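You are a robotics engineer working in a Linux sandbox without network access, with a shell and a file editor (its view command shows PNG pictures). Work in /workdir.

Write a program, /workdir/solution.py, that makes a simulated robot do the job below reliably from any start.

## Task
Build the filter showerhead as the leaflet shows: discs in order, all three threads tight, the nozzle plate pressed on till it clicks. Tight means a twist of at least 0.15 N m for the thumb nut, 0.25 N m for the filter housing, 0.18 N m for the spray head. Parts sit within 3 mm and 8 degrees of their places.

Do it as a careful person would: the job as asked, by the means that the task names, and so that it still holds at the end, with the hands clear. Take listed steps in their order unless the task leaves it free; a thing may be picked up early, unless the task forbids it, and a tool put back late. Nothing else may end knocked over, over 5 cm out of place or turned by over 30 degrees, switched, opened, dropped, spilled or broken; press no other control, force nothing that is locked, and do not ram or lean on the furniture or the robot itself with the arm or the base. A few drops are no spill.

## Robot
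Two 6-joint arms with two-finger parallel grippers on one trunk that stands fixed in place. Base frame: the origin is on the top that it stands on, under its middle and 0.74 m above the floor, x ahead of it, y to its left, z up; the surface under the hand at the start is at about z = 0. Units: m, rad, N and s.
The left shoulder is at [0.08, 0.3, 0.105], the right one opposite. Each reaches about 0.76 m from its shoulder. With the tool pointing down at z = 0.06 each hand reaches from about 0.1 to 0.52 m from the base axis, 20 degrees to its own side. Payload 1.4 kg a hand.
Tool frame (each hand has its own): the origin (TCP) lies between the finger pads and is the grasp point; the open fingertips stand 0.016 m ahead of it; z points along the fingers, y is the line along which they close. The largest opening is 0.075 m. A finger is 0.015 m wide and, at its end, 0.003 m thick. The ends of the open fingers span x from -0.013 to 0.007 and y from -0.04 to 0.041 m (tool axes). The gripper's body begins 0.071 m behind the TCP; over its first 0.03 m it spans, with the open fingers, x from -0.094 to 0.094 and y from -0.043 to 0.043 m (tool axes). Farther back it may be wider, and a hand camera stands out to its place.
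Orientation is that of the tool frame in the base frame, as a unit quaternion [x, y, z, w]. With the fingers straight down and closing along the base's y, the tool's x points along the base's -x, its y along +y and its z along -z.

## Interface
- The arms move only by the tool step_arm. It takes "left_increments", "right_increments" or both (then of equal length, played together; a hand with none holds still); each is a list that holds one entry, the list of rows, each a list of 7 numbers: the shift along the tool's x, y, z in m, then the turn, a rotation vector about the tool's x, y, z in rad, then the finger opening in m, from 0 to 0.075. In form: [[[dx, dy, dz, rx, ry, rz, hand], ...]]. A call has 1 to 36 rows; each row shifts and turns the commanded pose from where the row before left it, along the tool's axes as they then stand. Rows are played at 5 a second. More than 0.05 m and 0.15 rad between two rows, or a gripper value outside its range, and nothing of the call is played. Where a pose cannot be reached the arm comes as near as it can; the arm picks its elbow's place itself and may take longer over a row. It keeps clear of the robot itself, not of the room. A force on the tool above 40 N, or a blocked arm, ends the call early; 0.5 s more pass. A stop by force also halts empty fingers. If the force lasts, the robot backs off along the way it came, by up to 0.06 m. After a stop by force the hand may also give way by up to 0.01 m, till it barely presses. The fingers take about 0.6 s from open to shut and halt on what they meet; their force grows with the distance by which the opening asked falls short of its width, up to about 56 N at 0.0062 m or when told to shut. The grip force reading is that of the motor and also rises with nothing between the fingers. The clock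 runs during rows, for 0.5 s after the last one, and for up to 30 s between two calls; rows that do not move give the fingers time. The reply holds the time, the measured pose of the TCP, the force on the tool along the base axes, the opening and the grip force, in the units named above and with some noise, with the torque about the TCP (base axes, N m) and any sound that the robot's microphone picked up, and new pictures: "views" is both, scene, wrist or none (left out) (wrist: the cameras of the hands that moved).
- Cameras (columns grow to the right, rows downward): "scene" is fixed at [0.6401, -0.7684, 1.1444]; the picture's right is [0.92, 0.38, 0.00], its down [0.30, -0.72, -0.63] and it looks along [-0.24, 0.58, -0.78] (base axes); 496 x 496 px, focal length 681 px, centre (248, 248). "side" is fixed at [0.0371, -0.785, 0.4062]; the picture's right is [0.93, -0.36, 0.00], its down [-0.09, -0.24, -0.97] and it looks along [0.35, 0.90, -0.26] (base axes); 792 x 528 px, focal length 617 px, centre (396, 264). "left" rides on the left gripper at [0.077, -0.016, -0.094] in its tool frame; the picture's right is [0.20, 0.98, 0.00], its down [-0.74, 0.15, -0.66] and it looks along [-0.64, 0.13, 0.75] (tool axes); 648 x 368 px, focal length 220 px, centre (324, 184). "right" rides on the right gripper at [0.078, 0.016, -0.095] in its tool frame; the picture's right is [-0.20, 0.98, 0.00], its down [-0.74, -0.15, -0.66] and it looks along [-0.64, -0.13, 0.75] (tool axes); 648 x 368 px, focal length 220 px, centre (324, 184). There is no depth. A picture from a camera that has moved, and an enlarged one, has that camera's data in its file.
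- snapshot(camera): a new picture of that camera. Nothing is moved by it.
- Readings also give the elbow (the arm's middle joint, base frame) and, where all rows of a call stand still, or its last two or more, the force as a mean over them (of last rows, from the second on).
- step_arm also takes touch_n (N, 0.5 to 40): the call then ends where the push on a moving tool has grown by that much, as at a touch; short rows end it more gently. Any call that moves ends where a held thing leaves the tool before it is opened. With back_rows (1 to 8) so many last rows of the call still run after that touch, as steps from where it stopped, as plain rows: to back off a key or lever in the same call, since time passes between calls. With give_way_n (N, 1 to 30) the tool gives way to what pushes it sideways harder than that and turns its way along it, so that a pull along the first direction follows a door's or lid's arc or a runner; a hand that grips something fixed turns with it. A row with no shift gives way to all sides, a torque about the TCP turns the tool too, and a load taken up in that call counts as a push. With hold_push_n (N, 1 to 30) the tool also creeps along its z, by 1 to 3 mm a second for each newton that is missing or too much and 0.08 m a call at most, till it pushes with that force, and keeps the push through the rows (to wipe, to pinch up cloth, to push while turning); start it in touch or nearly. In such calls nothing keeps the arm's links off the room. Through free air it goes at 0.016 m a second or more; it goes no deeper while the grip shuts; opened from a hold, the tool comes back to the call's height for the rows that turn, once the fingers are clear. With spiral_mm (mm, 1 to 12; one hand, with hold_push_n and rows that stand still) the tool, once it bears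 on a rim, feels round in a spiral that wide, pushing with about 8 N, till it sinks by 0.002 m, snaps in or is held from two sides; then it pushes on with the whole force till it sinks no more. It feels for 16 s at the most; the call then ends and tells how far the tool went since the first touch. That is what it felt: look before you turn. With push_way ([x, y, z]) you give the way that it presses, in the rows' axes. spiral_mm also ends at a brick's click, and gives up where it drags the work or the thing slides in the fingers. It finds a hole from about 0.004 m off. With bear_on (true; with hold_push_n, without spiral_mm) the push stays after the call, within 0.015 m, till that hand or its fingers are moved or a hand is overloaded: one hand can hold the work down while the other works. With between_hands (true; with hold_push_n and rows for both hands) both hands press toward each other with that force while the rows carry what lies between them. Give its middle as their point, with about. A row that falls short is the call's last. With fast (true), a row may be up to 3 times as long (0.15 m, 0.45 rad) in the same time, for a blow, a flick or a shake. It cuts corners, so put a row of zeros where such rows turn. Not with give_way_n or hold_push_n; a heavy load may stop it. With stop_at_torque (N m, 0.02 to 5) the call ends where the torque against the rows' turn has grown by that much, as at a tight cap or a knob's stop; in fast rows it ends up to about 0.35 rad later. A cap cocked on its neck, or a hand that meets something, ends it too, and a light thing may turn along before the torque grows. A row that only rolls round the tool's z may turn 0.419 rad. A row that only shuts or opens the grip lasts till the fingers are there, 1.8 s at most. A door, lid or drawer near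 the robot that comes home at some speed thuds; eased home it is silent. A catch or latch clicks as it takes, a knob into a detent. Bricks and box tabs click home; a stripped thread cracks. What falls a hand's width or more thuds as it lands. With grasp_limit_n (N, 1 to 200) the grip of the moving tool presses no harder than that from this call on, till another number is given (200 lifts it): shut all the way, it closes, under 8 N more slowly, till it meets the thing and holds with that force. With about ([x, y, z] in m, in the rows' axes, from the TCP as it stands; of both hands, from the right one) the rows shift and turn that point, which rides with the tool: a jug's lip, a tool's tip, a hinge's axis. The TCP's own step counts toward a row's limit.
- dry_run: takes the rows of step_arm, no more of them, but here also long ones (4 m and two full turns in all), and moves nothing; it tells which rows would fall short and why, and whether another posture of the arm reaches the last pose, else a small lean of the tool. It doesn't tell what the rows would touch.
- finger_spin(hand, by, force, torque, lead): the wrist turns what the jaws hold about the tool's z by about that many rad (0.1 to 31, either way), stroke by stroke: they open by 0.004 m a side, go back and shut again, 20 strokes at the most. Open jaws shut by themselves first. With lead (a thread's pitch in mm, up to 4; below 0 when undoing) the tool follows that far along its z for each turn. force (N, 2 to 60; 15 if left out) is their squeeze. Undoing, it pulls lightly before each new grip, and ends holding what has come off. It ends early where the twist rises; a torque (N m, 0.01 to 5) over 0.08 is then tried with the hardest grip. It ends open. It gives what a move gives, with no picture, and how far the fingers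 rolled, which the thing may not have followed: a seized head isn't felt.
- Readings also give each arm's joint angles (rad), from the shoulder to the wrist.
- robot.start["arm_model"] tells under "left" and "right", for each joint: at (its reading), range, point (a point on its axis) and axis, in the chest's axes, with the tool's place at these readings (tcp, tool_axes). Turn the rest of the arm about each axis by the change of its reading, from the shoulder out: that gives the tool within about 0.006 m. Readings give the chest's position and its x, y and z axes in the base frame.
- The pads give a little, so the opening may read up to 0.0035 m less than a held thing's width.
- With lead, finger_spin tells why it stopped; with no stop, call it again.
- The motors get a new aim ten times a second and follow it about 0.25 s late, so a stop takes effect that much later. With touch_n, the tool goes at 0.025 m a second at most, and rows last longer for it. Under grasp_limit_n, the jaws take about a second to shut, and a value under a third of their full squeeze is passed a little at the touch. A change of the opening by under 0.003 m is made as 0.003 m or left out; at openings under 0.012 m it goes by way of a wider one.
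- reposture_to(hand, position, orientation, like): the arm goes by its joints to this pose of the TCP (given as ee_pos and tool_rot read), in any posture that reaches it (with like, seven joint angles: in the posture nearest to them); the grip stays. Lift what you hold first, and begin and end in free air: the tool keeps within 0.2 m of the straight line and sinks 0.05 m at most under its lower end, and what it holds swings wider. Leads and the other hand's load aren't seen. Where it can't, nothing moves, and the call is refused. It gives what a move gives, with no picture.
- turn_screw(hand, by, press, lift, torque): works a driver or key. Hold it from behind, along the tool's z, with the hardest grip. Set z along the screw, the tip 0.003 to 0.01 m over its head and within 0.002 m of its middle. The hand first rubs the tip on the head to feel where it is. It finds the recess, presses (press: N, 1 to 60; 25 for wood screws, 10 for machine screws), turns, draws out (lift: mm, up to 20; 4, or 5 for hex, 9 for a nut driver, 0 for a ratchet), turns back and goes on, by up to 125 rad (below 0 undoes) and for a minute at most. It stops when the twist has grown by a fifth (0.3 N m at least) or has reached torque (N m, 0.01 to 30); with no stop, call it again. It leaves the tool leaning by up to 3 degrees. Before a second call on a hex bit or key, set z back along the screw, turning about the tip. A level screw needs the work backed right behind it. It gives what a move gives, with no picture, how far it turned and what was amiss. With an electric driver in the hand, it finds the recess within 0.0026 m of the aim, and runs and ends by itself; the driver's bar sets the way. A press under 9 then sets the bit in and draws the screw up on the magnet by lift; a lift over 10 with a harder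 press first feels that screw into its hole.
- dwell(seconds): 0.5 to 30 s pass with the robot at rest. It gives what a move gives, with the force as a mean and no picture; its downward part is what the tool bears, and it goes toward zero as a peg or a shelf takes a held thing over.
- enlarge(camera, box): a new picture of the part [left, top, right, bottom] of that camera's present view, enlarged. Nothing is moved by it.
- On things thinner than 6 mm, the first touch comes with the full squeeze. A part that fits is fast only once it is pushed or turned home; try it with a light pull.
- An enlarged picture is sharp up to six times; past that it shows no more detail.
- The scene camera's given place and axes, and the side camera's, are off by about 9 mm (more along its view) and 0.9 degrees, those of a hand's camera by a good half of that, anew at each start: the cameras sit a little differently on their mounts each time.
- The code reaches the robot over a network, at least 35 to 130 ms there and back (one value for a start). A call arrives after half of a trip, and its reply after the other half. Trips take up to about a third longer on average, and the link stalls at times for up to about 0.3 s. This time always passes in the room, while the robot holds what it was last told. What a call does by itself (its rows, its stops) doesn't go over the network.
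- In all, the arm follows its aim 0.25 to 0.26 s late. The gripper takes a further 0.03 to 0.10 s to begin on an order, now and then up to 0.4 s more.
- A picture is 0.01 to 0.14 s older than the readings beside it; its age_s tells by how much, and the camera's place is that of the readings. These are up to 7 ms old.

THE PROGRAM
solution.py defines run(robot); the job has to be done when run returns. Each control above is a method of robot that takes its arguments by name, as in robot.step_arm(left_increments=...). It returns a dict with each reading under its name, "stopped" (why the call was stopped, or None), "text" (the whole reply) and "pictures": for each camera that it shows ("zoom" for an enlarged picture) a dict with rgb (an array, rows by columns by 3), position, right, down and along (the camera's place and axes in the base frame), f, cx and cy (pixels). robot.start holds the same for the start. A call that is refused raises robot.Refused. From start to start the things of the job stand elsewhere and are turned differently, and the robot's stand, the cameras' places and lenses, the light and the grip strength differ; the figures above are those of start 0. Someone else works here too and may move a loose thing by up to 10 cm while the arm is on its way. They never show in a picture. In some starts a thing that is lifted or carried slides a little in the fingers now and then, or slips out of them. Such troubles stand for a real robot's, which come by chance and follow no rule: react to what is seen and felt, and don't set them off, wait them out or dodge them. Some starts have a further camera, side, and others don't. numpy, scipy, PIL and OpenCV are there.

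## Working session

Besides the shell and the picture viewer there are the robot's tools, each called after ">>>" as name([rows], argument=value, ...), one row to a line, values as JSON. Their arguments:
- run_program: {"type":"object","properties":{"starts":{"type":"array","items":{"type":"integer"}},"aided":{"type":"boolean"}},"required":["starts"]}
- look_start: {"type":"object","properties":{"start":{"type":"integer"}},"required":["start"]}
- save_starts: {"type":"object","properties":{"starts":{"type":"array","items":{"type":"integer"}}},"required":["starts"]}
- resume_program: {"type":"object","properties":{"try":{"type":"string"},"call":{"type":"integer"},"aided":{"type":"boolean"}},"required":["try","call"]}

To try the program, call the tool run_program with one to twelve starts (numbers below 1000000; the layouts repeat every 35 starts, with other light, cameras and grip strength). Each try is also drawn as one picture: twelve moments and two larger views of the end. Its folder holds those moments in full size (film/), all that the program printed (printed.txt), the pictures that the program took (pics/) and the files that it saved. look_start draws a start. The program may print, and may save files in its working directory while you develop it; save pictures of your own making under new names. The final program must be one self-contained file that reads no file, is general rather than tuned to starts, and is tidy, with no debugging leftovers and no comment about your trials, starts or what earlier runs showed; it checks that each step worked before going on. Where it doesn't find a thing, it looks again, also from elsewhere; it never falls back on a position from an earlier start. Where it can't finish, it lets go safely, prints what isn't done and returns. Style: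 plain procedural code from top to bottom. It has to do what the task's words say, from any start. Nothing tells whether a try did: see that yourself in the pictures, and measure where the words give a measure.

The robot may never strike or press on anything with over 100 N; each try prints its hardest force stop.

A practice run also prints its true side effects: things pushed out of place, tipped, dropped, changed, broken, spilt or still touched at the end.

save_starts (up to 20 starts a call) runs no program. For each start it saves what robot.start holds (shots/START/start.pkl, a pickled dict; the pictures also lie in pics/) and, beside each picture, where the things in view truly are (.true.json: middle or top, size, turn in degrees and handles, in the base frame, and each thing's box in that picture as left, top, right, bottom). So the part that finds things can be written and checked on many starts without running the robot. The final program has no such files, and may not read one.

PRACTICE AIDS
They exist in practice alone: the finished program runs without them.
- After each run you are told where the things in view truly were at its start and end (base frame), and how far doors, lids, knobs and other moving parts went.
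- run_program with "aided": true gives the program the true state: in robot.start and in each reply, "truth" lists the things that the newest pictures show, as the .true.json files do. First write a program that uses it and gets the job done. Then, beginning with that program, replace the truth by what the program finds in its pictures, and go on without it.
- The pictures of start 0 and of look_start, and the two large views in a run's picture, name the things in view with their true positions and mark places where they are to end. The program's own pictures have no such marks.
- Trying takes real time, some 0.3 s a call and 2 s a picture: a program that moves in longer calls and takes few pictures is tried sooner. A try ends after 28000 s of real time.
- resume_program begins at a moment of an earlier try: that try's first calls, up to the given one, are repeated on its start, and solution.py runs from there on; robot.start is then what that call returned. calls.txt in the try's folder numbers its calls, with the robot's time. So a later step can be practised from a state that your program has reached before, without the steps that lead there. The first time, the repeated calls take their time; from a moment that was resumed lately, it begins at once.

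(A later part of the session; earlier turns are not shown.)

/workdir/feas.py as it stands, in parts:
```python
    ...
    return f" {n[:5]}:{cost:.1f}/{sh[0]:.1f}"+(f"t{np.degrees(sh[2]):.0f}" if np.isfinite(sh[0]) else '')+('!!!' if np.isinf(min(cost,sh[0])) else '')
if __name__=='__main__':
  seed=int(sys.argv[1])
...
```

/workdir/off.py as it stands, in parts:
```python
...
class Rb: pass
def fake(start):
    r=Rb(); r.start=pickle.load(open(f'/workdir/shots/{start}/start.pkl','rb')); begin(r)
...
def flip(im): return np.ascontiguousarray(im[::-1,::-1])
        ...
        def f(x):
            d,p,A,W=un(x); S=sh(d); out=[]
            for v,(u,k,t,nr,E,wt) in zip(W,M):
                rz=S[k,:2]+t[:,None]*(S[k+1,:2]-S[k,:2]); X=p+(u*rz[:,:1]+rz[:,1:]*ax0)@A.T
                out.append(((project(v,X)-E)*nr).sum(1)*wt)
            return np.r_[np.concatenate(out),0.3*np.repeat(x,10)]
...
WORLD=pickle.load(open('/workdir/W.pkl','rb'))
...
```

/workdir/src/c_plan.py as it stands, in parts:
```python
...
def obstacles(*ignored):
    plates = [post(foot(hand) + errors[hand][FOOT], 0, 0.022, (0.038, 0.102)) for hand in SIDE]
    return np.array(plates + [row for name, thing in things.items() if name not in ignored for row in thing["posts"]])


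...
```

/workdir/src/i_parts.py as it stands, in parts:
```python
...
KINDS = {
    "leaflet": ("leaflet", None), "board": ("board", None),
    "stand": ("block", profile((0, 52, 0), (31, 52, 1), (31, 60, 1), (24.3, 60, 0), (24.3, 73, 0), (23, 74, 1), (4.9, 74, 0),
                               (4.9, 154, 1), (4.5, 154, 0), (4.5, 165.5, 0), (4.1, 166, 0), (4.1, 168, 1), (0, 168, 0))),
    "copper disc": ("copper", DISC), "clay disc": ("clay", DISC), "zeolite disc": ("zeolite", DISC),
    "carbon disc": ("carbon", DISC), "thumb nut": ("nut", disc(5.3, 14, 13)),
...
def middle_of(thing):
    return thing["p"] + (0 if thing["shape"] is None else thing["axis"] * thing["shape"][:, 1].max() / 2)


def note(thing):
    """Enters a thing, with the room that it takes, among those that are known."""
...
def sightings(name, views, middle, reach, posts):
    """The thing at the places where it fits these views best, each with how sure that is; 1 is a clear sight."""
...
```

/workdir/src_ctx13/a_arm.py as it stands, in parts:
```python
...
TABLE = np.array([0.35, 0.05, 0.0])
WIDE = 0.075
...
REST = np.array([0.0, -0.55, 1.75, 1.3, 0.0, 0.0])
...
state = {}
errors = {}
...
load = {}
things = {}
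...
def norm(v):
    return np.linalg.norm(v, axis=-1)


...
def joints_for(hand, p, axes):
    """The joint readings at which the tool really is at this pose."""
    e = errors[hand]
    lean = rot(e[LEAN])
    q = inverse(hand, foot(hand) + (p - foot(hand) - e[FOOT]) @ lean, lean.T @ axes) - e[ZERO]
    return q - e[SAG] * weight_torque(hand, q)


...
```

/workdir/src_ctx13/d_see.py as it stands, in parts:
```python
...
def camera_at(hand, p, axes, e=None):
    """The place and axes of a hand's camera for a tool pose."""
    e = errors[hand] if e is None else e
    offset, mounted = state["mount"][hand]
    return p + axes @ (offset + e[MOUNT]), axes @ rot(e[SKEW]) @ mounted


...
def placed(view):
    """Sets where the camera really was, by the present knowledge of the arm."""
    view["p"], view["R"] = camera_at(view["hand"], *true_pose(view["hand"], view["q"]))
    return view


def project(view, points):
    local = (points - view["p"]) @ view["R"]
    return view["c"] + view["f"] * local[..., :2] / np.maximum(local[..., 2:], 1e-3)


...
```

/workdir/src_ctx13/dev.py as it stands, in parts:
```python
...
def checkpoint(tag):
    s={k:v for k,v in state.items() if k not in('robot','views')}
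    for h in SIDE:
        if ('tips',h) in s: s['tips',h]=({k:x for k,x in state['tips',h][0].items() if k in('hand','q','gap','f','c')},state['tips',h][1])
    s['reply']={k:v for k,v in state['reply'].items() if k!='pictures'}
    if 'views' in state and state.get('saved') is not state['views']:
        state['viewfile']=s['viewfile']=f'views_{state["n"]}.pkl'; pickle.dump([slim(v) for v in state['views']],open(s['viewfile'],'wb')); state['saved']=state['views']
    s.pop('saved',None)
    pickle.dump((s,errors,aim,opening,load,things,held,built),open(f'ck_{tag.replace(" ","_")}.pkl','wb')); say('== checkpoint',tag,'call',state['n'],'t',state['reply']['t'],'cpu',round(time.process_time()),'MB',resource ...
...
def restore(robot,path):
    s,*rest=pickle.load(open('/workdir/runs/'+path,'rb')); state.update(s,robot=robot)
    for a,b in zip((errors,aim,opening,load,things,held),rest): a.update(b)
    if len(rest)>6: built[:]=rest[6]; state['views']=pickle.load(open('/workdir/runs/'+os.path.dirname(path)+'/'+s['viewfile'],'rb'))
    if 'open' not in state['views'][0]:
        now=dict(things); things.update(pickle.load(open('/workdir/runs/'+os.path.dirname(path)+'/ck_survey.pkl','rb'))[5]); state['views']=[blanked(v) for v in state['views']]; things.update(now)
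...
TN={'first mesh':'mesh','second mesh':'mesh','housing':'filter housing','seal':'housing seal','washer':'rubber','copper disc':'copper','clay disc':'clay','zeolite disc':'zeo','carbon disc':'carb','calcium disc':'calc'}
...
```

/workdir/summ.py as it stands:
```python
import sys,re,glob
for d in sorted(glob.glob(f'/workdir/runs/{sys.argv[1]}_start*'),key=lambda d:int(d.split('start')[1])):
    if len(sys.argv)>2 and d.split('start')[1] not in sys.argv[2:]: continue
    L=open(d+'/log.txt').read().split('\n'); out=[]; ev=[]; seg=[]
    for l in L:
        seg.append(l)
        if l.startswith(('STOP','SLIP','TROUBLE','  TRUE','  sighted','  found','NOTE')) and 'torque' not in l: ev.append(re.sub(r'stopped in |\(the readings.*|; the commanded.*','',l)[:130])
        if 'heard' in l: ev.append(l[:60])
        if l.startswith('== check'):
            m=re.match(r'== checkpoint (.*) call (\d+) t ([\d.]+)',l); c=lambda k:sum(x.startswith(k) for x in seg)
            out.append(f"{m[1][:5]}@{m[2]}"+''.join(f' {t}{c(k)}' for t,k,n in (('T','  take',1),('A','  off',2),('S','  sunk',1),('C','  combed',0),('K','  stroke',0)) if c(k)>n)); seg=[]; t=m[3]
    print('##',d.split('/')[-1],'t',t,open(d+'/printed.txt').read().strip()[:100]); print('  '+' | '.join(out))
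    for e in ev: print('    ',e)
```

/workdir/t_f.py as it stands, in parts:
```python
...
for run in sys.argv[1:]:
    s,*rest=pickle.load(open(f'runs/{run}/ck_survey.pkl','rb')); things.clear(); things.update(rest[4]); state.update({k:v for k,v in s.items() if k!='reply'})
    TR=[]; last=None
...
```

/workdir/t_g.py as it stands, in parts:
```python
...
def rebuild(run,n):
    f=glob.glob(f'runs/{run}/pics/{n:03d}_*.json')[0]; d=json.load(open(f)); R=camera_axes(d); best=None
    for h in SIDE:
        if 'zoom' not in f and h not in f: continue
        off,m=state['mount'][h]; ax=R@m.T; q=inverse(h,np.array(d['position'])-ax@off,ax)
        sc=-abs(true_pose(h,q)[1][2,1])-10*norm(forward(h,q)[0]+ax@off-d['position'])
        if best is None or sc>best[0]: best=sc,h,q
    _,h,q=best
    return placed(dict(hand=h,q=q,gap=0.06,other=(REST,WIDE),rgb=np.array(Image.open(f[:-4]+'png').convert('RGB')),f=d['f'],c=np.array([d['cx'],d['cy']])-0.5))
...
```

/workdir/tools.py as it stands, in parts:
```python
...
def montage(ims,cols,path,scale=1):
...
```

>>> run_program(starts=[15,19,21,23,25,26], aided=true)

```text
start 15: the program ran to its end; ended at 2052 s after 1238 calls; force stops 1, the hardest at 40 N; side effects: none; picture: runs/079_start15/film.png
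truly, at the start (base frame, m): housing seal middle [0.34, -0.115, 0.02], turned -90.0 degrees; mesh screen middle [0.219, 0.156, 0.004], turned -144.0 degrees; copper filter disc middle [0.512, 0.359, 0.007], turned 34.0 degrees; calcium filter disc middle [0.254, 0.237, 0.007], turned 141.0 degrees; carbon filter disc middle [0.349, 0.166, 0.007], turned -123.0 degrees; clay filter disc middle [0.453, 0.176, 0.007], turned 174.0 degrees; zeolite filter disc middle [0.54, 0.057, 0.007], turned 126.0 degrees; mesh screen middle [0.274, 0.073, 0.004], turned -34.0 degrees; flow limiter middle [0.46, -0.172, 0.01], turned -115.0 degrees; rubber washer middle [0.34, -0.182, 0.019], turned -94.0 degrees; thumb nut middle [0.483, 0.247, 0.007], turned -67.0 degrees; filter housing middle [0.481, -0.367, 0.029], turned -103.0 degrees; spray head middle [0.517, -0.057, 0.031], turned 151.0 degrees; nozzle plate middle [0.302, -0.031, 0.007], turned -41.0 degrees; leaflet middle [0.709, 0.274, 0.133], turned -90.0 degrees; masking tape middle [0.73, -0.51, 0.013], turned -95.0 degrees
truly, at the end (base frame, m): housing seal middle [0.409, 0.049, 0.063], turned -43.0 degrees; mesh screen middle [0.411, 0.05, 0.151], turned -86.0 degrees; copper filter disc middle [0.411, 0.05, 0.088], turned -13.0 degrees; calcium filter disc middle [0.411, 0.05, 0.101], turned 92.0 degrees; carbon filter disc middle [0.411, 0.05, 0.114], turned -142.0 degrees; clay filter disc middle [0.411, 0.05, 0.127], turned 150.0 degrees; zeolite filter disc middle [0.411, 0.05, 0.14], turned 124.0 degrees; mesh screen middle [0.411, 0.05, 0.078], turned -49.0 degrees; flow limiter middle [0.41, 0.05, 0.195], turned -101.0 degrees; rubber washer middle [0.41, 0.05, 0.198], turned 45.0 degrees;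 thumb nut middle [0.41, 0.05, 0.161], turned -105.0 degrees; filter housing middle [0.41, 0.05, 0.131], turned -134.0 degrees; spray head middle [0.41, 0.05, 0.214], turned 105.0 degrees; nozzle plate middle [0.41, 0.05, 0.243], turned -23.0 degrees

start 19: the program ran to its end; ended at 1892 s after 1174 calls; force stops 0; side effects: none; picture: runs/079_start19/film.png
truly, at the start (base frame, m): housing seal middle [0.337, -0.22, 0.02], turned -89.0 degrees; mesh screen middle [0.537, -0.015, 0.004], turned 73.0 degrees; copper filter disc middle [0.53, 0.233, 0.007], turned 80.0 degrees; calcium filter disc middle [0.259, 0.215, 0.007], turned 67.0 degrees; carbon filter disc middle [0.265, 0.012, 0.007], turned -22.0 degrees; clay filter disc middle [0.271, 0.097, 0.007], turned -83.0 degrees; zeolite filter disc middle [0.54, 0.133, 0.007], turned -18.0 degrees; mesh screen middle [0.45, 0.183, 0.004], turned -90.0 degrees; flow limiter middle [0.432, -0.476, 0.01], turned 117.0 degrees; rubber washer middle [0.34, -0.28, 0.02], turned -90.0 degrees; thumb nut middle [0.412, 0.067, 0.007], turned -40.0 degrees; filter housing middle [0.452, -0.287, 0.029], turned -54.0 degrees; spray head middle [0.167, -0.067, 0.031], turned 25.0 degrees; nozzle plate middle [0.571, -0.166, 0.007], turned -81.0 degrees; leaflet middle [0.697, 0.178, 0.133], turned -91.0 degrees
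truly, at the end (base frame, m): housing seal middle [0.41, -0.05, 0.063], turned -57.0 degrees; mesh screen middle [0.409, -0.051, 0.151], turned 96.0 degrees; copper filter disc middle [0.41, -0.051, 0.088], turned 37.0 degrees; calcium filter disc middle [0.41, -0.051, 0.101], turned 34.0 degrees; carbon filter disc middle [0.41, -0.051, 0.114], turned -17.0 degrees; clay filter disc middle [0.411, -0.05, 0.127], turned -86.0 degrees; zeolite filter disc middle [0.411, -0.05, 0.14], turned -54.0 degrees; mesh screen middle [0.41, -0.051, 0.078], turned -110.0 degrees; flow limiter middle [0.41, -0.05, 0.195], turned 179.0 degrees; rubber washer middle [0.41, -0.05, 0.199], turned 52.0 degrees; thumb nut middle [0.41, -0.05, 0.161], turned -82.0 degrees; filter housing middle [0.41, -0.05, 0.131], turned -142.0 degrees; spray head middle [0.41, -0.05, 0.214], turned 3.0 degrees; nozzle plate middle [0.41, -0.05, 0.243], turned -57.0 degrees
The thumb nut does not sit in its place yet.
A mishap: the washer slipped out of the fingers.

start 21: the program ran to its end; ended at 1928 s after 1221 calls; force stops 0; side effects: none; picture: runs/079_start21/film.png
truly, at the start (base frame, m): housing seal middle [0.29, -0.165, 0.02], turned -90.0 degrees; mesh screen middle [0.264, 0.147, 0.004], turned 165.0 degrees; copper filter disc middle [0.178, 0.189, 0.007], turned 16.0 degrees; calcium filter disc middle [0.264, 0.277, 0.007], turned -82.0 degrees; carbon filter disc middle [0.473, 0.24, 0.007], turned -106.0 degrees; clay filter disc middle [0.278, 0.071, 0.007], turned -79.0 degrees; zeolite filter disc middle [0.231, -0.006, 0.007], turned 96.0 degrees; mesh screen middle [0.402, -0.159, 0.004], turned -119.0 degrees; flow limiter middle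 [0.433, -0.293, 0.01], turned 98.0 degrees; rubber washer middle [0.29, -0.23, 0.02], turned -90.0 degrees; thumb nut middle [0.493, 0.165, 0.007], turned -155.0 degrees; filter housing middle [0.555, -0.372, 0.029], turned 64.0 degrees; spray head middle [0.337, 0.153, 0.031], turned -178.0 degrees; nozzle plate middle [0.571, -0.002, 0.007], turned -122.0 degrees; leaflet middle [0.648, 0.29, 0.133], turned -94.0 degrees; masking tape middle [0.68, -0.56, 0.013], turned -95.0 degrees
truly, at the end (base frame, m): housing seal middle [0.36, -0.001, 0.063], turned -53.0 degrees; mesh screen middle [0.36, 0.0, 0.151], turned 128.0 degrees; copper filter disc middle [0.36, -0.001, 0.088], turned 66.0 degrees; calcium filter disc middle [0.361, 0.0, 0.101], turned -140.0 degrees; carbon filter disc middle [0.36, 0.0, 0.114], turned -149.0 degrees; clay filter disc middle [0.361, 0.0, 0.127], turned -91.0 degrees; zeolite filter disc middle [0.361, 0.0, 0.14], turned 154.0 degrees; mesh screen middle [0.36, 0.0, 0.078], turned -111.0 degrees; flow limiter middle [0.36, 0.0, 0.195], turned 142.0 degrees; thumb nut middle [0.36, 0.0, 0.161], turned -171.0 degrees; filter housing middle [0.36, 0.0, 0.131], turned 146.0 degrees; spray head middle [0.36, 0.0, 0.214], turned 160.0 degrees; nozzle plate middle [0.36, 0.0, 0.243], turned -116.0 degrees; leaflet middle [0.648, 0.29, 0.133], turned -94.0 degrees
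A mishap: the washer slipped out of the fingers.

start 23: the program ran to its end; ended at 2574 s after 1572 calls; force stops 0; side effects: none; picture: runs/079_start23/film.png
truly, at the start (base frame, m): housing seal middle [0.338, -0.217, 0.02], turned -89.0 degrees; mesh screen middle [0.281, 0.196, 0.004], turned 170.0 degrees; copper filter disc middle [0.391, 0.22, 0.007], turned -18.0 degrees; calcium filter disc middle [0.223, 0.298, 0.007], turned -141.0 degrees; carbon filter disc middle [0.29, 0.07, 0.007], turned -129.0 degrees; clay filter disc middle [0.376, 0.138, 0.007], turned 124.0 degrees; zeolite filter disc middle [0.456, -0.193, 0.007], turned 177.0 degrees; mesh screen middle [0.474, 0.125, 0.004], turned -62.0 degrees; flow limiter middle [0.308, -0.015, 0.01], turned -79.0 degrees; rubber washer middle [0.34, -0.28, 0.02], turned -90.0 degrees; thumb nut middle [0.479, 0.037, 0.007], turned -37.0 degrees; filter housing middle [0.417, -0.421, 0.029], turned 172.0 degrees; spray head middle [0.454, -0.294, 0.031], turned 107.0 degrees; nozzle plate middle [0.237, -0.027, 0.007], turned 61.0 degrees; leaflet middle [0.683, 0.204, 0.133], turned -93.0 degrees
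truly, at the end (base frame, m): housing seal middle [0.41, -0.05, 0.063], turned -50.0 degrees; mesh screen middle [0.411, -0.05, 0.151], turned 136.0 degrees; copper filter disc middle [0.41, -0.051, 0.088], turned -50.0 degrees; calcium filter disc middle [0.41, -0.051, 0.101], turned 119.0 degrees; carbon filter disc middle [0.411, -0.05, 0.114], turned -132.0 degrees; clay filter disc middle [0.41, -0.051, 0.127], turned 105.0 degrees; zeolite filter disc middle [0.41, -0.05, 0.14], turned 138.0 degrees; mesh screen middle [0.41, -0.051, 0.078], turned -67.0 degrees; flow limiter middle [0.41, -0.05, 0.195], turned -92.0 degrees; rubber washer middle [0.411, -0.032, 0.191], turned 132.0 degrees; thumb nut middle [0.41, -0.05, 0.161], turned -23.0 degrees; filter housing middle [0.41, -0.05, 0.131], turned 133.0 degrees; spray head middle [0.454, -0.294, 0.031], turned 107.0 degrees; nozzle plate middle [0.237, -0.027, 0.007], turned 61.0 degrees
A mishap: the washer slipped out of the fingers.
The washer does not sit in its place yet.
The washer does not sit in its place yet.
A mishap: neither hand can take the washer.
The washer does not sit in its place yet.
Stopped: the washer is nowhere to be seen. Not done: washer, spray head, nozzle plate.

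start 25: the program ran to its end; ended at 1904 s after 1068 calls; force stops 0; side effects: none; picture: runs/079_start25/film.png
truly, at the start (base frame, m): housing seal middle [0.265, 0.067, 0.02], turned -135.0 degrees; mesh screen middle [0.539, 0.232, 0.004], turned -106.0 degrees; copper filter disc middle [0.671, 0.401, 0.007], turned 169.0 degrees; calcium filter disc middle [0.55, 0.346, 0.007], turned 131.0 degrees; carbon filter disc middle [0.403, 0.228, 0.007], turned 68.0 degrees; clay filter disc middle [0.453, 0.518, 0.007], turned -86.0 degrees; zeolite filter disc middle [0.531, 0.105, 0.007], turned -159.0 degrees; mesh screen middle [0.452, -0.046, 0.004], turned 87.0 degrees; flow limiter middle [0.336, 0.145, 0.01], turned -1.0 degrees; rubber washer middle [0.217, 0.028, 0.016], turned -150.0 degrees; thumb nut middle [0.494, 0.305, 0.007], turned 68.0 degrees; filter housing middle [0.298, -0.011, 0.029], turned -130.0 degrees; spray head middle [0.239, 0.291, 0.031], turned -76.0 degrees; nozzle plate middle [0.511, -0.112, 0.007], turned 52.0 degrees; masking tape middle [0.262, -0.488, 0.013], turned -140.0 degrees; leaflet middle [0.807, 0.144, 0.133], turned -129.0 degrees
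truly, at the end (base frame, m): housing seal middle [0.431, 0.134, 0.063], turned -118.0 degrees; mesh screen middle [0.432, 0.134, 0.078], turned -98.0 degrees; copper filter disc middle [0.432, 0.134, 0.088], turned 150.0 degrees; calcium filter disc middle [0.432, 0.134, 0.101], turned 102.0 degrees; carbon filter disc middle [0.432, 0.134, 0.114], turned 110.0 degrees; clay filter disc middle [0.431, 0.134, 0.127], turned -139.0 degrees; zeolite filter disc middle [0.432, 0.134, 0.14], turned 170.0 degrees; mesh screen middle [0.432, 0.134, 0.151], turned 116.0 degrees; flow limiter middle [0.432, 0.135, 0.195], turned -12.0 degrees; rubber washer middle [0.432, 0.135, 0.199], turned -105.0 degrees; thumb nut middle [0.431, 0.134, 0.161], turned 38.0 degrees; filter housing middle [0.431, 0.134, 0.131], turned 157.0 degrees; spray head middle [0.239, 0.291, 0.031], turned -76.0 degrees; nozzle plate middle [0.511, -0.112, 0.007], turned 52.0 degrees; masking tape middle [0.262, -0.488, 0.013], turned -140.0 degrees
Stopped: the spray head is nowhere to be seen. Not done: spray head, nozzle plate.

start 26: the program ran to its end; ended at 1964 s after 1240 calls; force stops 0; side effects: none; picture: runs/079_start26/film.png
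truly, at the start (base frame, m): housing seal middle [0.189, 0.0, 0.02], turned -134.0 degrees; mesh screen middle [0.548, 0.288, 0.004], turned -37.0 degrees; copper filter disc middle [0.614, 0.126, 0.007], turned 144.0 degrees; calcium filter disc middle [0.48, 0.04, 0.007], turned -115.0 degrees; carbon filter disc middle [0.226, 0.123, 0.007], turned 142.0 degrees; clay filter disc middle [0.365, 0.389, 0.007], turned -134.0 degrees; zeolite filter disc middle [0.397, 0.25, 0.007], turned -58.0 degrees; mesh screen middle [0.586, 0.207, 0.004], turned -22.0 degrees; flow limiter middle [0.304, -0.071, 0.01], turned -157.0 degrees; rubber washer middle [0.148, -0.049, 0.02], turned -135.0 degrees; thumb nut middle [0.316, 0.151, 0.007], turned 124.0 degrees; filter housing middle [0.291, -0.363, 0.029], turned -90.0 degrees; spray head middle [0.441, -0.115, 0.031], turned 88.0 degrees; nozzle plate middle [0.302, -0.202, 0.007], turned -41.0 degrees; masking tape middle [0.191, -0.559, 0.013], turned -140.0 degrees; leaflet middle [0.759, 0.043, 0.133], turned -137.0 degrees
truly, at the end (base frame, m): housing seal middle [0.36, 0.063, 0.063], turned -128.0 degrees; mesh screen middle [0.361, 0.063, 0.078], turned -59.0 degrees; copper filter disc middle [0.361, 0.063, 0.088], turned 120.0 degrees; calcium filter disc middle [0.361, 0.063, 0.101], turned -91.0 degrees; carbon filter disc middle [0.361, 0.063, 0.114], turned 157.0 degrees; clay filter disc middle [0.361, 0.063, 0.127], turned 170.0 degrees; zeolite filter disc middle [0.361, 0.063, 0.14], turned -90.0 degrees; mesh screen middle [0.361, 0.063, 0.151], turned -56.0 degrees; flow limiter middle [0.361, 0.063, 0.195], turned -135.0 degrees; rubber washer middle [0.361, 0.063, 0.199], turned -113.0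 degrees; thumb nut middle [0.361, 0.064, 0.161], turned 135.0 degrees; filter housing middle [0.361, 0.064, 0.131], turned -123.0 degrees; spray head middle [0.361, 0.064, 0.214], turned 78.0 degrees; nozzle plate middle [0.361, 0.064, 0.243], turned -12.0 degrees; masking tape middle [0.191, -0.559, 0.013], turned -140.0 degrees
A mishap: the washer slipped out of the fingers.
```

```bash
cd /workdir; python3 summ.py 079 | grep -v "sighted\|snap" | cut -c1-230 | awk '/found/{n++; if (n>3) next} !/found/{n=0} {print}'
```

```text
## 079_start15 t 2052.2 
  surve@56 | seal@106 C1 | first@147 | coppe@224 T2 | calci@272 | carbo@325 | clay @372 | zeoli@430 | secon@505 T2 | thumb@697 K20 | housi@858 K12 | flow @906 | washe@1014 T2 C1 | spray@1165 K12 | nozzl@1238
       found 0.74 [227. 163.   4.] [0. 0. 1.]
     STOP 921 row 1 (right hand): the force on the tool passed its limit at 40 N 
## 079_start19 t 1891.9 The thumb nut does not sit in its place yet.
A mishap: the washer slipped out of the fingers.
  surve@56 | seal@125 C1 | first@170 | coppe@210 | calci@255 | carbo@302 | clay @355 | zeoli@398 | secon@448 | thumb@691 S2 K21 | housi@838 K12 | flow @882 | washe@968 T2 C1 | spray@1108 K11 | nozzl@1174
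       TRUE thumb nut [410 -50 166] tilt 0 yaw -126.0 size [0.028, 0.028, 0.013]
     STOP 899 row 6 (right hand): the held thing left the tool
     TROUBLE the washer slipped out of the fingers
       TRUE washer [ 381 -308    8] tilt 33 yaw -13.0 size [0.021, 0.02, 0.005]
       found 0.76 [ 388. -309.    7.] [ 0.44 -0.3   0.85]
## 079_start21 t 1927.7 A mishap: the washer slipped out of the fingers.
  surve@56 | seal@119 C1 | first@166 | coppe@211 | calci@261 | carbo@305 | clay @352 | zeoli@403 | secon@447 | thumb@684 S2 K20 | housi@868 T2 K12 | flow @916 | washe@1012 T2 C1 | spray@1147 K10 | nozzl@1221 A3
     STOP 933 row 5 (right hand): the held thing left the tool
     TROUBLE the washer slipped out of the fingers
       TRUE washer [ 311 -274    3] tilt 0 yaw -135.0 size [0.021, 0.02, 0.005]
       found 0.82 [ 308. -272.    3.] [-0.02  0.02  1.  ]
## 079_start23 t 2574.2 A mishap: the washer slipped out of the fingers.
The washer does not sit in its place yet.
The washe
  surve@57 | seal@210 C4 | first@280 T2 | coppe@325 | calci@371 | carbo@424 | clay @471 | zeoli@556 T2 | secon@676 T3 A3 | thumb@915 S3 K20 | housi@1112 T2 A4 K12 | flow @1168 A3 S2 | stopp@1572 T5 A8 S3
       found 0.75 [537.  90.   4.] [0. 0. 1.]
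       found 0.65 [ 199. -160.    4.] [-0.01 -0.    1.  ]
     STOP 1185 row 6 (right hand): the held thing left the tool
     TROUBLE the washer slipped out of the fingers
       TRUE washer [ 343 -286   16] tilt 39 yaw -114.0 size [0.021, 0.02, 0.005]
       found 0.67 [ 344. -284.   15.] [ 0.36 -0.51  0.78]
       TEXT 1240 heard: thud
       TRUE washer [321  74  10] tilt 90 yaw 103.0 size [0.021, 0.02, 0.005]
       found 0.69 [317.  78.  11.] [0.97 0.24 0.  ]
       TEXT 1320 heard: thud
       TEXT 1321 heard: thud
       found 0.36 [ 328. -215.   27.] [-0.    0.84  0.54]
       found 0.69 [578. 319.   6.] [0.02 0.01 1.  ]
     TROUBLE neither hand can take the washer
       TRUE washer [577 300   3] tilt 180 yaw -154.0 size [0.021, 0.02, 0.005]
       found 0.66 [576. 316.   6.] [-0.03  0.03  1.  ]
       found 0.81 [573. 307.   3.] [-0.01  0.    1.  ]
       TRUE washer [411 -32 191] tilt 90 yaw 132.0 size [0.021, 0.02, 0.005]
       found 0.31 [ 328. -215.   26.] [0.06 0.85 0.53]
## 079_start25 t 1904.2 Stopped: the spray head is nowhere to be seen. Not done: spray head, nozzle plate.
  surve@56 | seal@123 C1 | first@166 | coppe@223 | calci@274 | carbo@326 | clay @374 | zeoli@425 | secon@504 T2 | thumb@685 S2 K16 | housi@816 K11 | flow @859 | washe@946 T2 | stopp@1068
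       found 0.24 [264. 124.  43.] [ 0.46 -0.83 -0.31]
       found 0.18 [179.  36.  41.] [-0.53 -0.77 -0.36]
       found 0.14 [180. 173.  36.] [ 0.9  -0.27 -0.35]
## 079_start26 t 1963.7 A mishap: the washer slipped out of the fingers.
  surve@57 | seal@124 C1 | first@175 | coppe@235 A3 | calci@284 | carbo@334 | clay @385 | zeoli@435 | secon@486 | thumb@658 S2 K16 | housi@820 S2 K11 | flow @868 S2 | washe@995 T2 A3 C1 | spray@1176 A3 K10 | nozzl@1240
     STOP 885 row 6 (left hand): the held thing left the tool
     TROUBLE the washer slipped out of the fingers
       TRUE washer [144 -32  11] tilt 0 yaw -136.0 size [0.021, 0.02, 0.005]
       found 0.41 [186.   5.  26.] [0.54 0.55 0.64]
       found 0.52 [139. -25.  13.] [-0.01  0.01  1.  ]
```

```bash
cd /workdir; sed -n '/checkpoint washer/,$p' runs/079_start25/log.txt | cut -c1-120; for s in 15 19 21 23 25 26; do echo "## $s"; sed -n '/checkpoint flow/,/checkpoint washer/p' runs/079_start$s/log.txt | grep -E "take|grip|STOP|sunk|  ring|hooked|combed|thud" | cut -c1-75 | head -18; done
```

```text
== checkpoint washer call 946 t 1588.6 cpu 118 MB 498 wall 11762
spray head left 0.03 shift (inf,)
  take [  50. -150.] [52. 38.  0.] [0. 0. 1.]
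  look 949 spray head 0.21 [-3.3  4.3  7.8] [0. 0. 1.]
  sighted 0.47 [239. 155.]
  sighted 0.42 [149.  22.]
  sighted 0.37 [201. 206.]
  found 0.24 [264. 124.  43.] [ 0.46 -0.83 -0.31]
  found 0.18 [179.  36.  41.] [-0.53 -0.77 -0.36]
  found 0.14 [180. 173.  36.] [ 0.9  -0.27 -0.35]
  found 0.26 [22. 37. 35.] [ 0.21 -0.91 -0.35]
  sighted 0.43 [885. 365.]
  sighted 0.42 [  15. -446.]
  sighted 0.39 [ 461. -135.]
  found 0.18 [ -11. -459.   39.] [-0.44 -0.29 -0.85]
  found 0.24 [ 485. -110.   41.] [ 0.53  0.01 -0.85]
  sighted 0.52 [ 258. -432.]
  sighted 0.44 [621.  96.]
  sighted 0.4 [671. 144.]
  found 0.2 [ 231. -460.   35.] [ 0.63 -0.7  -0.34]
  found 0.27 [646.  75.  39.] [ 0.45  0.27 -0.85]
  found 0.29 [686. 136.  39.] [-0.42  0.27 -0.87]
== checkpoint stopped call 1068 t 1904.2 cpu 166 MB 535 wall 11978
## 15
  take [ 44. -48.] [ 349. -175.   17.] [ 0.05 -0.05  1.  ]
STOP 921 stopped in row 1 (right hand): the force on the tool passed its li
  grip n924 F [-0.4  0.3 -0.4] w 0.0204 g 6.1
  take [ 42. -42.] [280.  80.   0.] [0. 0. 1.]
  grip n958 F [-0.6  0.6  0.5] w 0.0136 g 3.4
  sunk [  0.3   0.  205.7] n974 F [ 0.4 -0.2  1.3] w 0.0136 g 3.9
  ring 983 l -36 0.79 high 7.9 [ 0.7 -1. ] [-8. 20.]
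  ring 990 l 18 0.79 high 8.6 [ 0.2 -0.4] [-10.  23.]
  combed 201.6 far 4.6 top 207.8 shift 0 [ 0.8 -0.2]
  ring 1013 l 18 0.88 high 0.0 [0.2 0.4] [1. 1.]
## 19
  take [42. 48.] [ 347. -281.   16.] [0.03 0.03 1.  ]
  grip n898 F [-1.2 -1.1  2. ] w 0.017 g 4.9
STOP 899 stopped in row 6 (right hand): the held thing left the tool; the c
  take [ 42. -30.] [ 387. -308.    5.] [ 0.44 -0.3   0.85]
  grip n928 F [-0.3  0.1  1.5] w 0.0203 g 7.3
  sunk [ -0.6   0.4 207.8] n940 F [0.6 0.5 0.5] w 0.0203 g 7.1
  ring 948 r 36 0.88 high 0.2 [ 1.1 -0.5] [-1.  1.]
  combed 201.7 far 8.0 top 201.3 shift 0 [ 1.4 -0.1]
  ring 967 r 36 0.88 high 0.2 [ 0.5 -0.3] [1. 0.]
## 21
  take [42. 42.] [ 287. -228.   17.] [ 0.   -0.01  1.  ]
  grip n932 F [ 1.3 -0.2  1.1] w 0.0168 g 5.6
STOP 933 stopped in row 5 (right hand): the held thing left the tool; the c
  take [42. 90.] [ 308. -272.    0.] [-0.02  0.02  1.  ]
  grip n964 F [-0.8 -0.4  3. ] w 0.0122 g 4.1
  sunk [ -0.1   0.6 206.5] n980 F [0.4 0.4 0.9] w 0.0122 g 3.6
  ring 989 r 48 0.84 high 9.2 [-0.1  0.7] [ 21. -17.]
  combed 201.4 far 4.5 top 208.3 shift 0 [ 0.2 -0.2]
  ring 1011 r 48 0.87 high 0.3 [ 0.8 -0.4] [-1.  1.]
## 23
  take [ 42. -54.] [ 339. -277.   17.] [-0.01  0.01  1.  ]
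  grip n1184 F [-1.5  1.2  0.4] w 0.0167 g 4.9
STOP 1185 stopped in row 6 (right hand): the held thing left the tool; the 
  take [ 42. -48.] [ 343. -282.   13.] [ 0.36 -0.51  0.78]
  grip n1214 F [-0.4 -0.1 -0.1] w 0.02 g 5.3
  sunk [  0.2  -0.2 207.7] n1229 F [1.7 0.2 1.7] w 0.02 g 5.7
  ring 1238 r 36 0.77 high 11.5 [-1.5  1.8] [-28.  19.]
  TEXT 1240 heard: thud
  hooked -5.0 5.4 206.1 n1254 F [-0.4 -0.4  1.3] w 0.0157 g 0.1
  ring 1259 0.00
  ring 1265 0.01
  ring 1271 0.00
  ring 1276 0.00
  ring 1279 0.00
  take [82.  0.] [315.  78.  11.] [0.97 0.24 0.  ]
  grip n1303 F [0.1 0.5 1.4] w 0.0135 g 2.8
  sunk [ -0.1   0.3 206.2] n1318 F [ 0.  -0.3  0.2] w 0.0135 g 2.9
  TEXT 1320 heard: thud
## 25
  take [  0. -78.] [213.  28.  15.] [-0.08  0.66  0.75]
  grip n876 F [-0.1  0.2  0.1] w 0.0201 g 5.7
  take [42. 12.] [320. 360.   0.] [0. 0. 1.]
  grip n908 F [-0.3 -0.3  0.5] w 0.0112 g 5.5
  sunk [  0.2   0.  206. ] n921 F [ 0.2 -1.2  0.3] w 0.0112 g 5.1
  ring 929 l -24 0.84 high 11.3 [0.1 0.7] [-25. -20.]
  hooked -1.2 5.1 206.6 n941 F [ 0.3 -0.5 -0.3] w 0.0153 g 0.2
  ring 945 l -24 0.86 high 0.2 [0.7 0.6] [ 1. -1.]
## 26
  take [42.  6.] [143. -42.  17.] [0.04 0.01 1.  ]
  grip n884 F [ 0.6  0.  -0.4] w 0.0168 g 5.4
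STOP 885 stopped in row 6 (left hand): the held thing left the tool; the co
  take [ 42. -60.] [139. -26.  11.] [-0.01  0.01  1.  ]
  grip n924 F [-0.5  0.5  0.2] w 0.0088 g 21.2
  sunk [  0.7  -0.7 206.5] n960 F [ 0.5 -0.5  0.9] w 0.0088 g 21.2
  ring 970 l -36 0.91 high -0.1 [ 1.4 -0.1] [ 1. -1.]
  combed 201.5 far 7.8 top 200.9 shift 0 [0.1 0.3]
  ring 994 l -36 0.90 high 0.3 [0.6 0.3] [ 1. -2.]
```

```bash
cd /workdir; grep -H "^firm\|^leaf" runs/07[7-9]_start*/log.txt | sed 's/runs\///; s/_start/\//; s/\/log.txt//' | awk '/firm/{a=$0; next} {print substr(a,1,75), $2,$3,$12,$13,$14,$15,$16,$17}'; sed -n '/checkpoint second/,/checkpoint thumb/p' runs/079_start19/log.txt | cut -c1-130 | sed -n '8,30p'; cat > t_k.py <<'EOF'
from off import *
restore(None,'079_start25/ck_survey.pkl')
ims=[]
for v in state['views']:
    im=v['rgb'].copy(); im[~v['open']]//=2
    for P,c in (([0.245,0.29,0.06],(0,255,0)),([0.052,0.038,0.06],(255,0,0))):
        cv2.circle(im,tuple(int(x) for x in np.clip(project(v,np.array(P)),-999,999)),20,c,2)
    ims.append(flip(im))
montage(ims[:8],4,'/workdir/m.png',0.6)
EOF
python3 t_k.py
```

```text
077/44:firm [0.55 0.57 0.47 0.62 0.53 0.57 0.64 0.67 0.51 0.67 0.72 0.63] boar:65 stan:115 spra:113 nozz:119 flow:111 hous:117 seal:117 wash:116
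077/45:firm [0.53 0.49 0.53 0.55 0.48 0.51 0.57 0.42 0.5  0.5  0.57 0.47] boar:76 stan:81 spra:88 nozz:95 flow:97 hous:95 seal:109 wash:96
077/46:firm [0.56 0.49 0.64 0.67 0.58 0.62 0.62 0.59 0.7  0.51 0.68 0.55] boar:77 stan:121 spra:101 nozz:107 flow:111 hous:114 seal:114 wash:108
077/47:firm [0.54 0.58 0.65 0.64 0.53 0.47 0.48 0.68 0.64 0.6  0.54 0.57] boar:61 stan:103 spra:102 nozz:87 flow:101 hous:91 seal:82 wash:103
077/48:firm [0.56 0.54 0.55 0.61 0.55 0.59 0.64 0.63 0.66 0.5  0.5  0.51] boar:61 stan:99 spra:93 nozz:98 flow:96 hous:107 seal:96 wash:109
077/59:firm [0.48 0.55 0.41 0.39 0.45 0.56 0.54 0.55 0.64 0.47 0.47 0.4 ] boar:82 stan:91 spra:94 nozz:93 flow:79 hous:96 seal:109 wash:101
078/14:firm [0.61 0.55 0.57 0.67 0.55 0.58 0.63 0.6  0.55 0.66 0.63 0.54] boar:79 stan:98 spra:105 nozz:118 flow:107 hous:96 seal:112 wash:97
078/16:firm [0.51 0.55 0.56 0.58 0.49 0.54 0.57 0.58 0.59 0.49 0.49 0.44] boar:78 stan:100 spra:79 nozz:74 flow:83 hous:92 seal:98 wash:88
078/17:firm [0.56 0.64 0.7  0.62 0.49 0.59 0.59 0.68 0.57 0.61 0.62 0.55] boar:81 stan:92 spra:84 nozz:87 flow:97 hous:106 seal:102 wash:99
078/18:firm [0.51 0.58 0.58 0.53 0.48 0.5  0.6  0.61 0.57 0.51 0.56 0.48] boar:82 stan:99 spra:93 nozz:103 flow:95 hous:97 seal:102 wash:98
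078/22:firm [0.61 0.7  0.57 0.69 0.55 0.62 0.65 0.63 0.61 0.57 0.67 0.57] boar:83 stan:90 spra:90 nozz:109 flow:105 hous:101 seal:106 wash:100
078/29:firm [0.53 0.6  0.65 0.65 0.44 0.62 0.64 0.6  0.59 0.52 0.61 0.53] boar:80 stan:92 spra:97 nozz:89 flow:106 hous:92 seal:119 wash:98
079/15:firm [0.58 0.67 0.67 0.58 0.63 0.68 0.63 0.61 0.57 0.56 0.69 0.58] boar:83 stan:119 spra:106 nozz:109 flow:112 hous:104 seal:115 wash:110
079/19:firm [0.57 0.67 0.73 0.67 0.65 0.59 0.6  0.56 0.57 0.61 0.65 0.58] boar:71 stan:74 spra:99 nozz:106 flow:97 hous:109 seal:105 wash:105
079/21:firm [0.59 0.67 0.69 0.72 0.63 0.59 0.65 0.7  0.58 0.58 0.62 0.56] boar:71 stan:118 spra:112 nozz:109 flow:104 hous:102 seal:107 wash:114
079/23:firm [0.54 0.67 0.7  0.64 0.55 0.55 0.63 0.65 0.65 0.55 0.62 0.59] boar:75 stan:105 spra:94 nozz:108 flow:106 hous:101 seal:105 wash:98
079/25:firm [0.61 0.58 0.5  0.51 0.56 0.61 0.54 0.61 0.63 0.25 0.65 0.57] boar:76 stan:85 spra:57 nozz:89 flow:92 hous:89 seal:98 wash:77
079/26:firm [0.63 0.59 0.56 0.63 0.61 0.59 0.57 0.59 0.59 0.58 0.56 0.62] boar:66 stan:91 spra:99 nozz:88 flow:104 hous:110 seal:105 wash:103
  tower 468 left 0.57 [ -0.8  -0.1 174.1] [ 0.8 -0.8] [0.4 0.6 0.1]
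  tower 469 right 0.56 [ -0.3  -0.8 174.4] [ 0.6 -0.6] [0.4 2.  0.1]
  off [-0.1 -0.6 -1.7] [ 0.6 -0.7]
  sunk [  0.3   0.1 166.2] n483 F [-0.2  0.2  0.3] w 0.0265 g 26.3
  sunk [ -0.6  -0.4 163.9] n492 F [-2.3  1.   3.5] w 0.0262 g 26.5
  screw left [ 38. -42.   8. -97.]
  stroke -96.0 0.05 164.0 167.9 0.0248
  stroke -96.0 0.03 163.5 163.3 0.026
  stroke -96.0 -0.0 163.1 160.9 0.0267
  stroke -97.0 0.04 162.6 158.4 0.0248
  stroke -96.0 -0.0 162.1 158.2 0.0262
  stroke -96.0 0.03 161.7 158.8 0.0267
  stroke -96.0 0.04 161.2 164.8 0.025
  stroke -97.0 -0.0 160.8 160.3 0.026
  stroke -97.0 0.01 160.3 156.1 0.0267
  stroke -96.0 0.02 159.8 161.5 0.025
  stroke -96.0 0.02 159.4 160.5 0.026
  stroke 6.0 0.0 158.9 170.2 0.0
  TRUE thumb nut [410 -50 166] tilt 0 yaw -126.0 size [0.028, 0.028, 0.013]
  tower 593 right 0.51 [ -0.6  -0.3 159.5] [1.6 0.6] [1.2 0.8 0.1]
  screw right [ 38.  36. 101. -29.]
  stroke -28.0 0.01 159.5 159.3 0.0267
  stroke -28.0 0.07 159.0 159.9 0.0267
```

View /workdir/m.png

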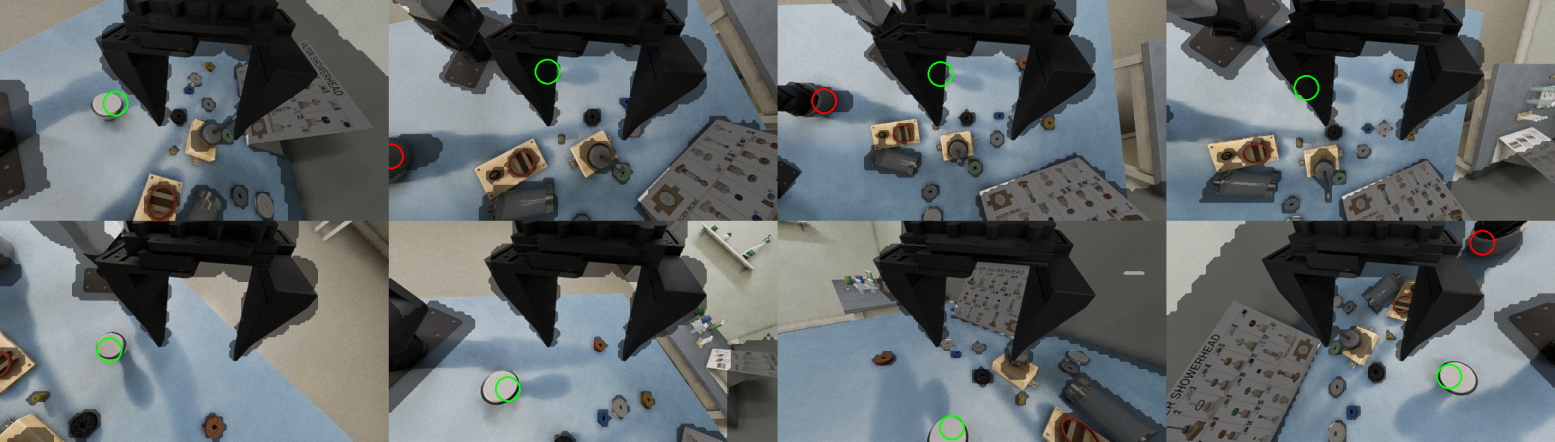

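```bash
cd /workdir; sed -n 1,25p off.py | cut -c1-200; ls runs/*/views_*.pkl | wc -l; ls runs/*/views_*.pkl | sed 's/runs\///; s/\/views.*//; s/_start/\//' | tr '\n' ' '
```

```text
import pickle,sys,numpy as np,glob
exec(''.join(open(f).read() for f in sorted(glob.glob('/workdir/src/[a-z]_*.py'))+['/workdir/src/dev.py']))
from tools import montage
class Rb: pass
def fake(start):
    r=Rb(); r.start=pickle.load(open(f'/workdir/shots/{start}/start.pkl','rb')); begin(r)
def fix(v):
    o=v.get('other',REST); v['other']=o if isinstance(o,tuple) else (o,WIDE); return v
def views(run,tag="*"): return [fix(dict(pickle.load(open(f,"rb")),name=f.split("/")[-1][:-4])) for f in sorted(glob.glob(f"/workdir/runs/{run}{chr(42) if len(run)==3 else str()}/views/*_{tag}.pkl"))]
def flip(im): return np.ascontiguousarray(im[::-1,::-1])
def draw(v,X,col=(255,0,0),im=None,k=1):
    if im is None: im=cv2.resize(v['rgb'],None,fx=k,fy=k,interpolation=cv2.INTER_CUBIC)
    for u in (project(v,X)+0.5)*k-0.5:
        if abs(u).max()<5000: cv2.circle(im,tuple(np.round(u*16).astype(int)),8,col,-1,cv2.LINE_AA,4)
    return im
def gridpic(v,o,ax,r,z0,z1,s=0.0001,every=0.005):
    ax=np.array(ax,float); u=unit(np.cross(ax,v['p']-o))
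    a,z=np.meshgrid(np.arange(-r,r,s),np.arange(z1,z0,-s)); m=project(v,o+a[...,None]*u+z[...,None]*ax).astype(np.float32)
    im=cv2.remap(v['rgb'],m,None,2)
    for k in range(int(np.ceil(z0/every)),int(z1/every)+1):
        i=min(im.shape[0]-1,int(round((z1-k*every)/s))); im[i,::5]=(255,0,0); cv2.putText(im,str(round(k*every*1000)),(0,i),0,0.4,(255,255,0))
    for k in range(-int(r/every),int(r/every)+1): im[::5,min(im.shape[1]-1,int(round((r+k*every)/s)))]=(255,0,0)
    return im
def bundle(V,shapefn,d0,p0,ax0=UP,sp=(0.01,0.01,1e-5),sa=1e-5,sd=0.002,reaches=(12,8,5,3,2,1.5,1.5),group=None,sv=(0.001,0.003)):
    """dims d (mm), pose, per-view perturbation"""
61
045/0 045/1 045/2 045/4 049/0 049/13 049/2 049/5 050/0 050/13 050/2 050/5 052/0 052/1 052/3 052/5 054/2 054/2 054/3 054/4 054/6 054/7 054/7 069/11 069/11 069/17 069/3 069/31 069/31 069/7 069/7 070/11 070/7 071/10 071/14 071/15 071/9 072/43 072/45 072/48 072/55 072/59 072/68 077/44 077/45 077/46 077/47 077/48 077/59 078/14 078/16 078/17 078/18 078/22 078/29 079/15 079/19 079/21 079/23 079/25 079/26 
```

```bash
cd /workdir; cat > t_s.py <<'EOF'
# offline: margins of the survey finder on recorded wide views
from off import *
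import off,time
off.say=lambda *a: None
def survey_views(run):
    s,er,_,_,_,th,*_=pickle.load(open(f'runs/{run}/ck_survey.pkl','rb')); state.update(s); errors.update(er)
    V=[]
    for v in pickle.load(open(f'runs/{run}/'+s['viewfile'],'rb'))[:16]:
        h=v['hand']; o,m=camera_at(h,np.zeros(3),np.eye(3)); ax=v['R']@m.T
        q=v['q'] if 'q' in v else joints_for(h,v['p']-ax@o,ax)
        V.append(placed(dict(hand=h,q=q,gap=WIDE,other=(REST,WIDE),rgb=v['rgb'],f=v['f'],c=v['c'])))
    return V,th
if __name__=='__main__':
  fake(0)
  for run in sys.argv[1:]:
    run=run.replace('/','_start'); V,th=survey_views(run); T=WORLD[int(run.split('start')[1])%35]; things.clear(); out=''; t0=time.process_time()
    def err(n,t): return min([norm((np.array(x['centre'])-middle_of(t))[:2]) for x in T if x['name'].startswith(('mesh','calc') if KINDS[n][0]=='pale' else TN.get(n,n))] or [norm((middle_of(th[n])-middle_of(t))[:2])])
    for n in KINDS:
        if n in ('leaflet','board','seal','washer','housing','stand'): things[n]=th[n]; continue
        F=sightings(n,V,TABLE,0.62,obstacles(n,'seal','washer'))
        good=max([f['sure'] for f in F if err(n,f)<0.028],default=0); bad=max([f['sure'] for f in F if err(n,f)>=0.028],default=0)
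        if good-bad<0.3 or good<0.7: out+=f' {n[:6]} {good:.2f}/{bad:.2f}'
        note(max(F,key=lambda f:f['sure']+(err(n,f)<0.028)))
    print(run[1:3]+'/'+run[9:],f'{time.process_time()-t0:.0f}s',out,flush=True)
EOF
A="045/0 045/1 045/2 045/4 049/13 049/5 052/3 054/6 054/7 069/11 069/17 069/31 071/10 071/14 071/15 071/9 072/43 072/45 072/48"; B="072/55 072/59 072/68 077/44 077/46 077/47 078/14 078/16 078/17 078/18 078/22 078/29 079/15 079/19 079/21 079/23 079/25 079/26"; echo "$A" > A.lst; echo "$B" > B.lst; (timeout 560 python3 t_s.py $A > a.txt 2>&1 & timeout 560 python3 t_s.py $B > b.txt 2>&1; wait); cat a.txt b.txt | awk 'NF>2'; tail -1 b.txt
```

```text
45/2 20s  calciu 0.86/0.57
49/5 21s  copper 1.10/0.85 first  1.09/1.20 second 0.93/1.20 calciu 0.00/1.02
69/17 20s  spray  0.84/0.56
72/59 21s  carbon 0.65/0.36
78/17 21s  spray  0.87/0.59
79/25 20s  copper 0.81/0.67 spray  0.00/0.55
79/26 20s 
```

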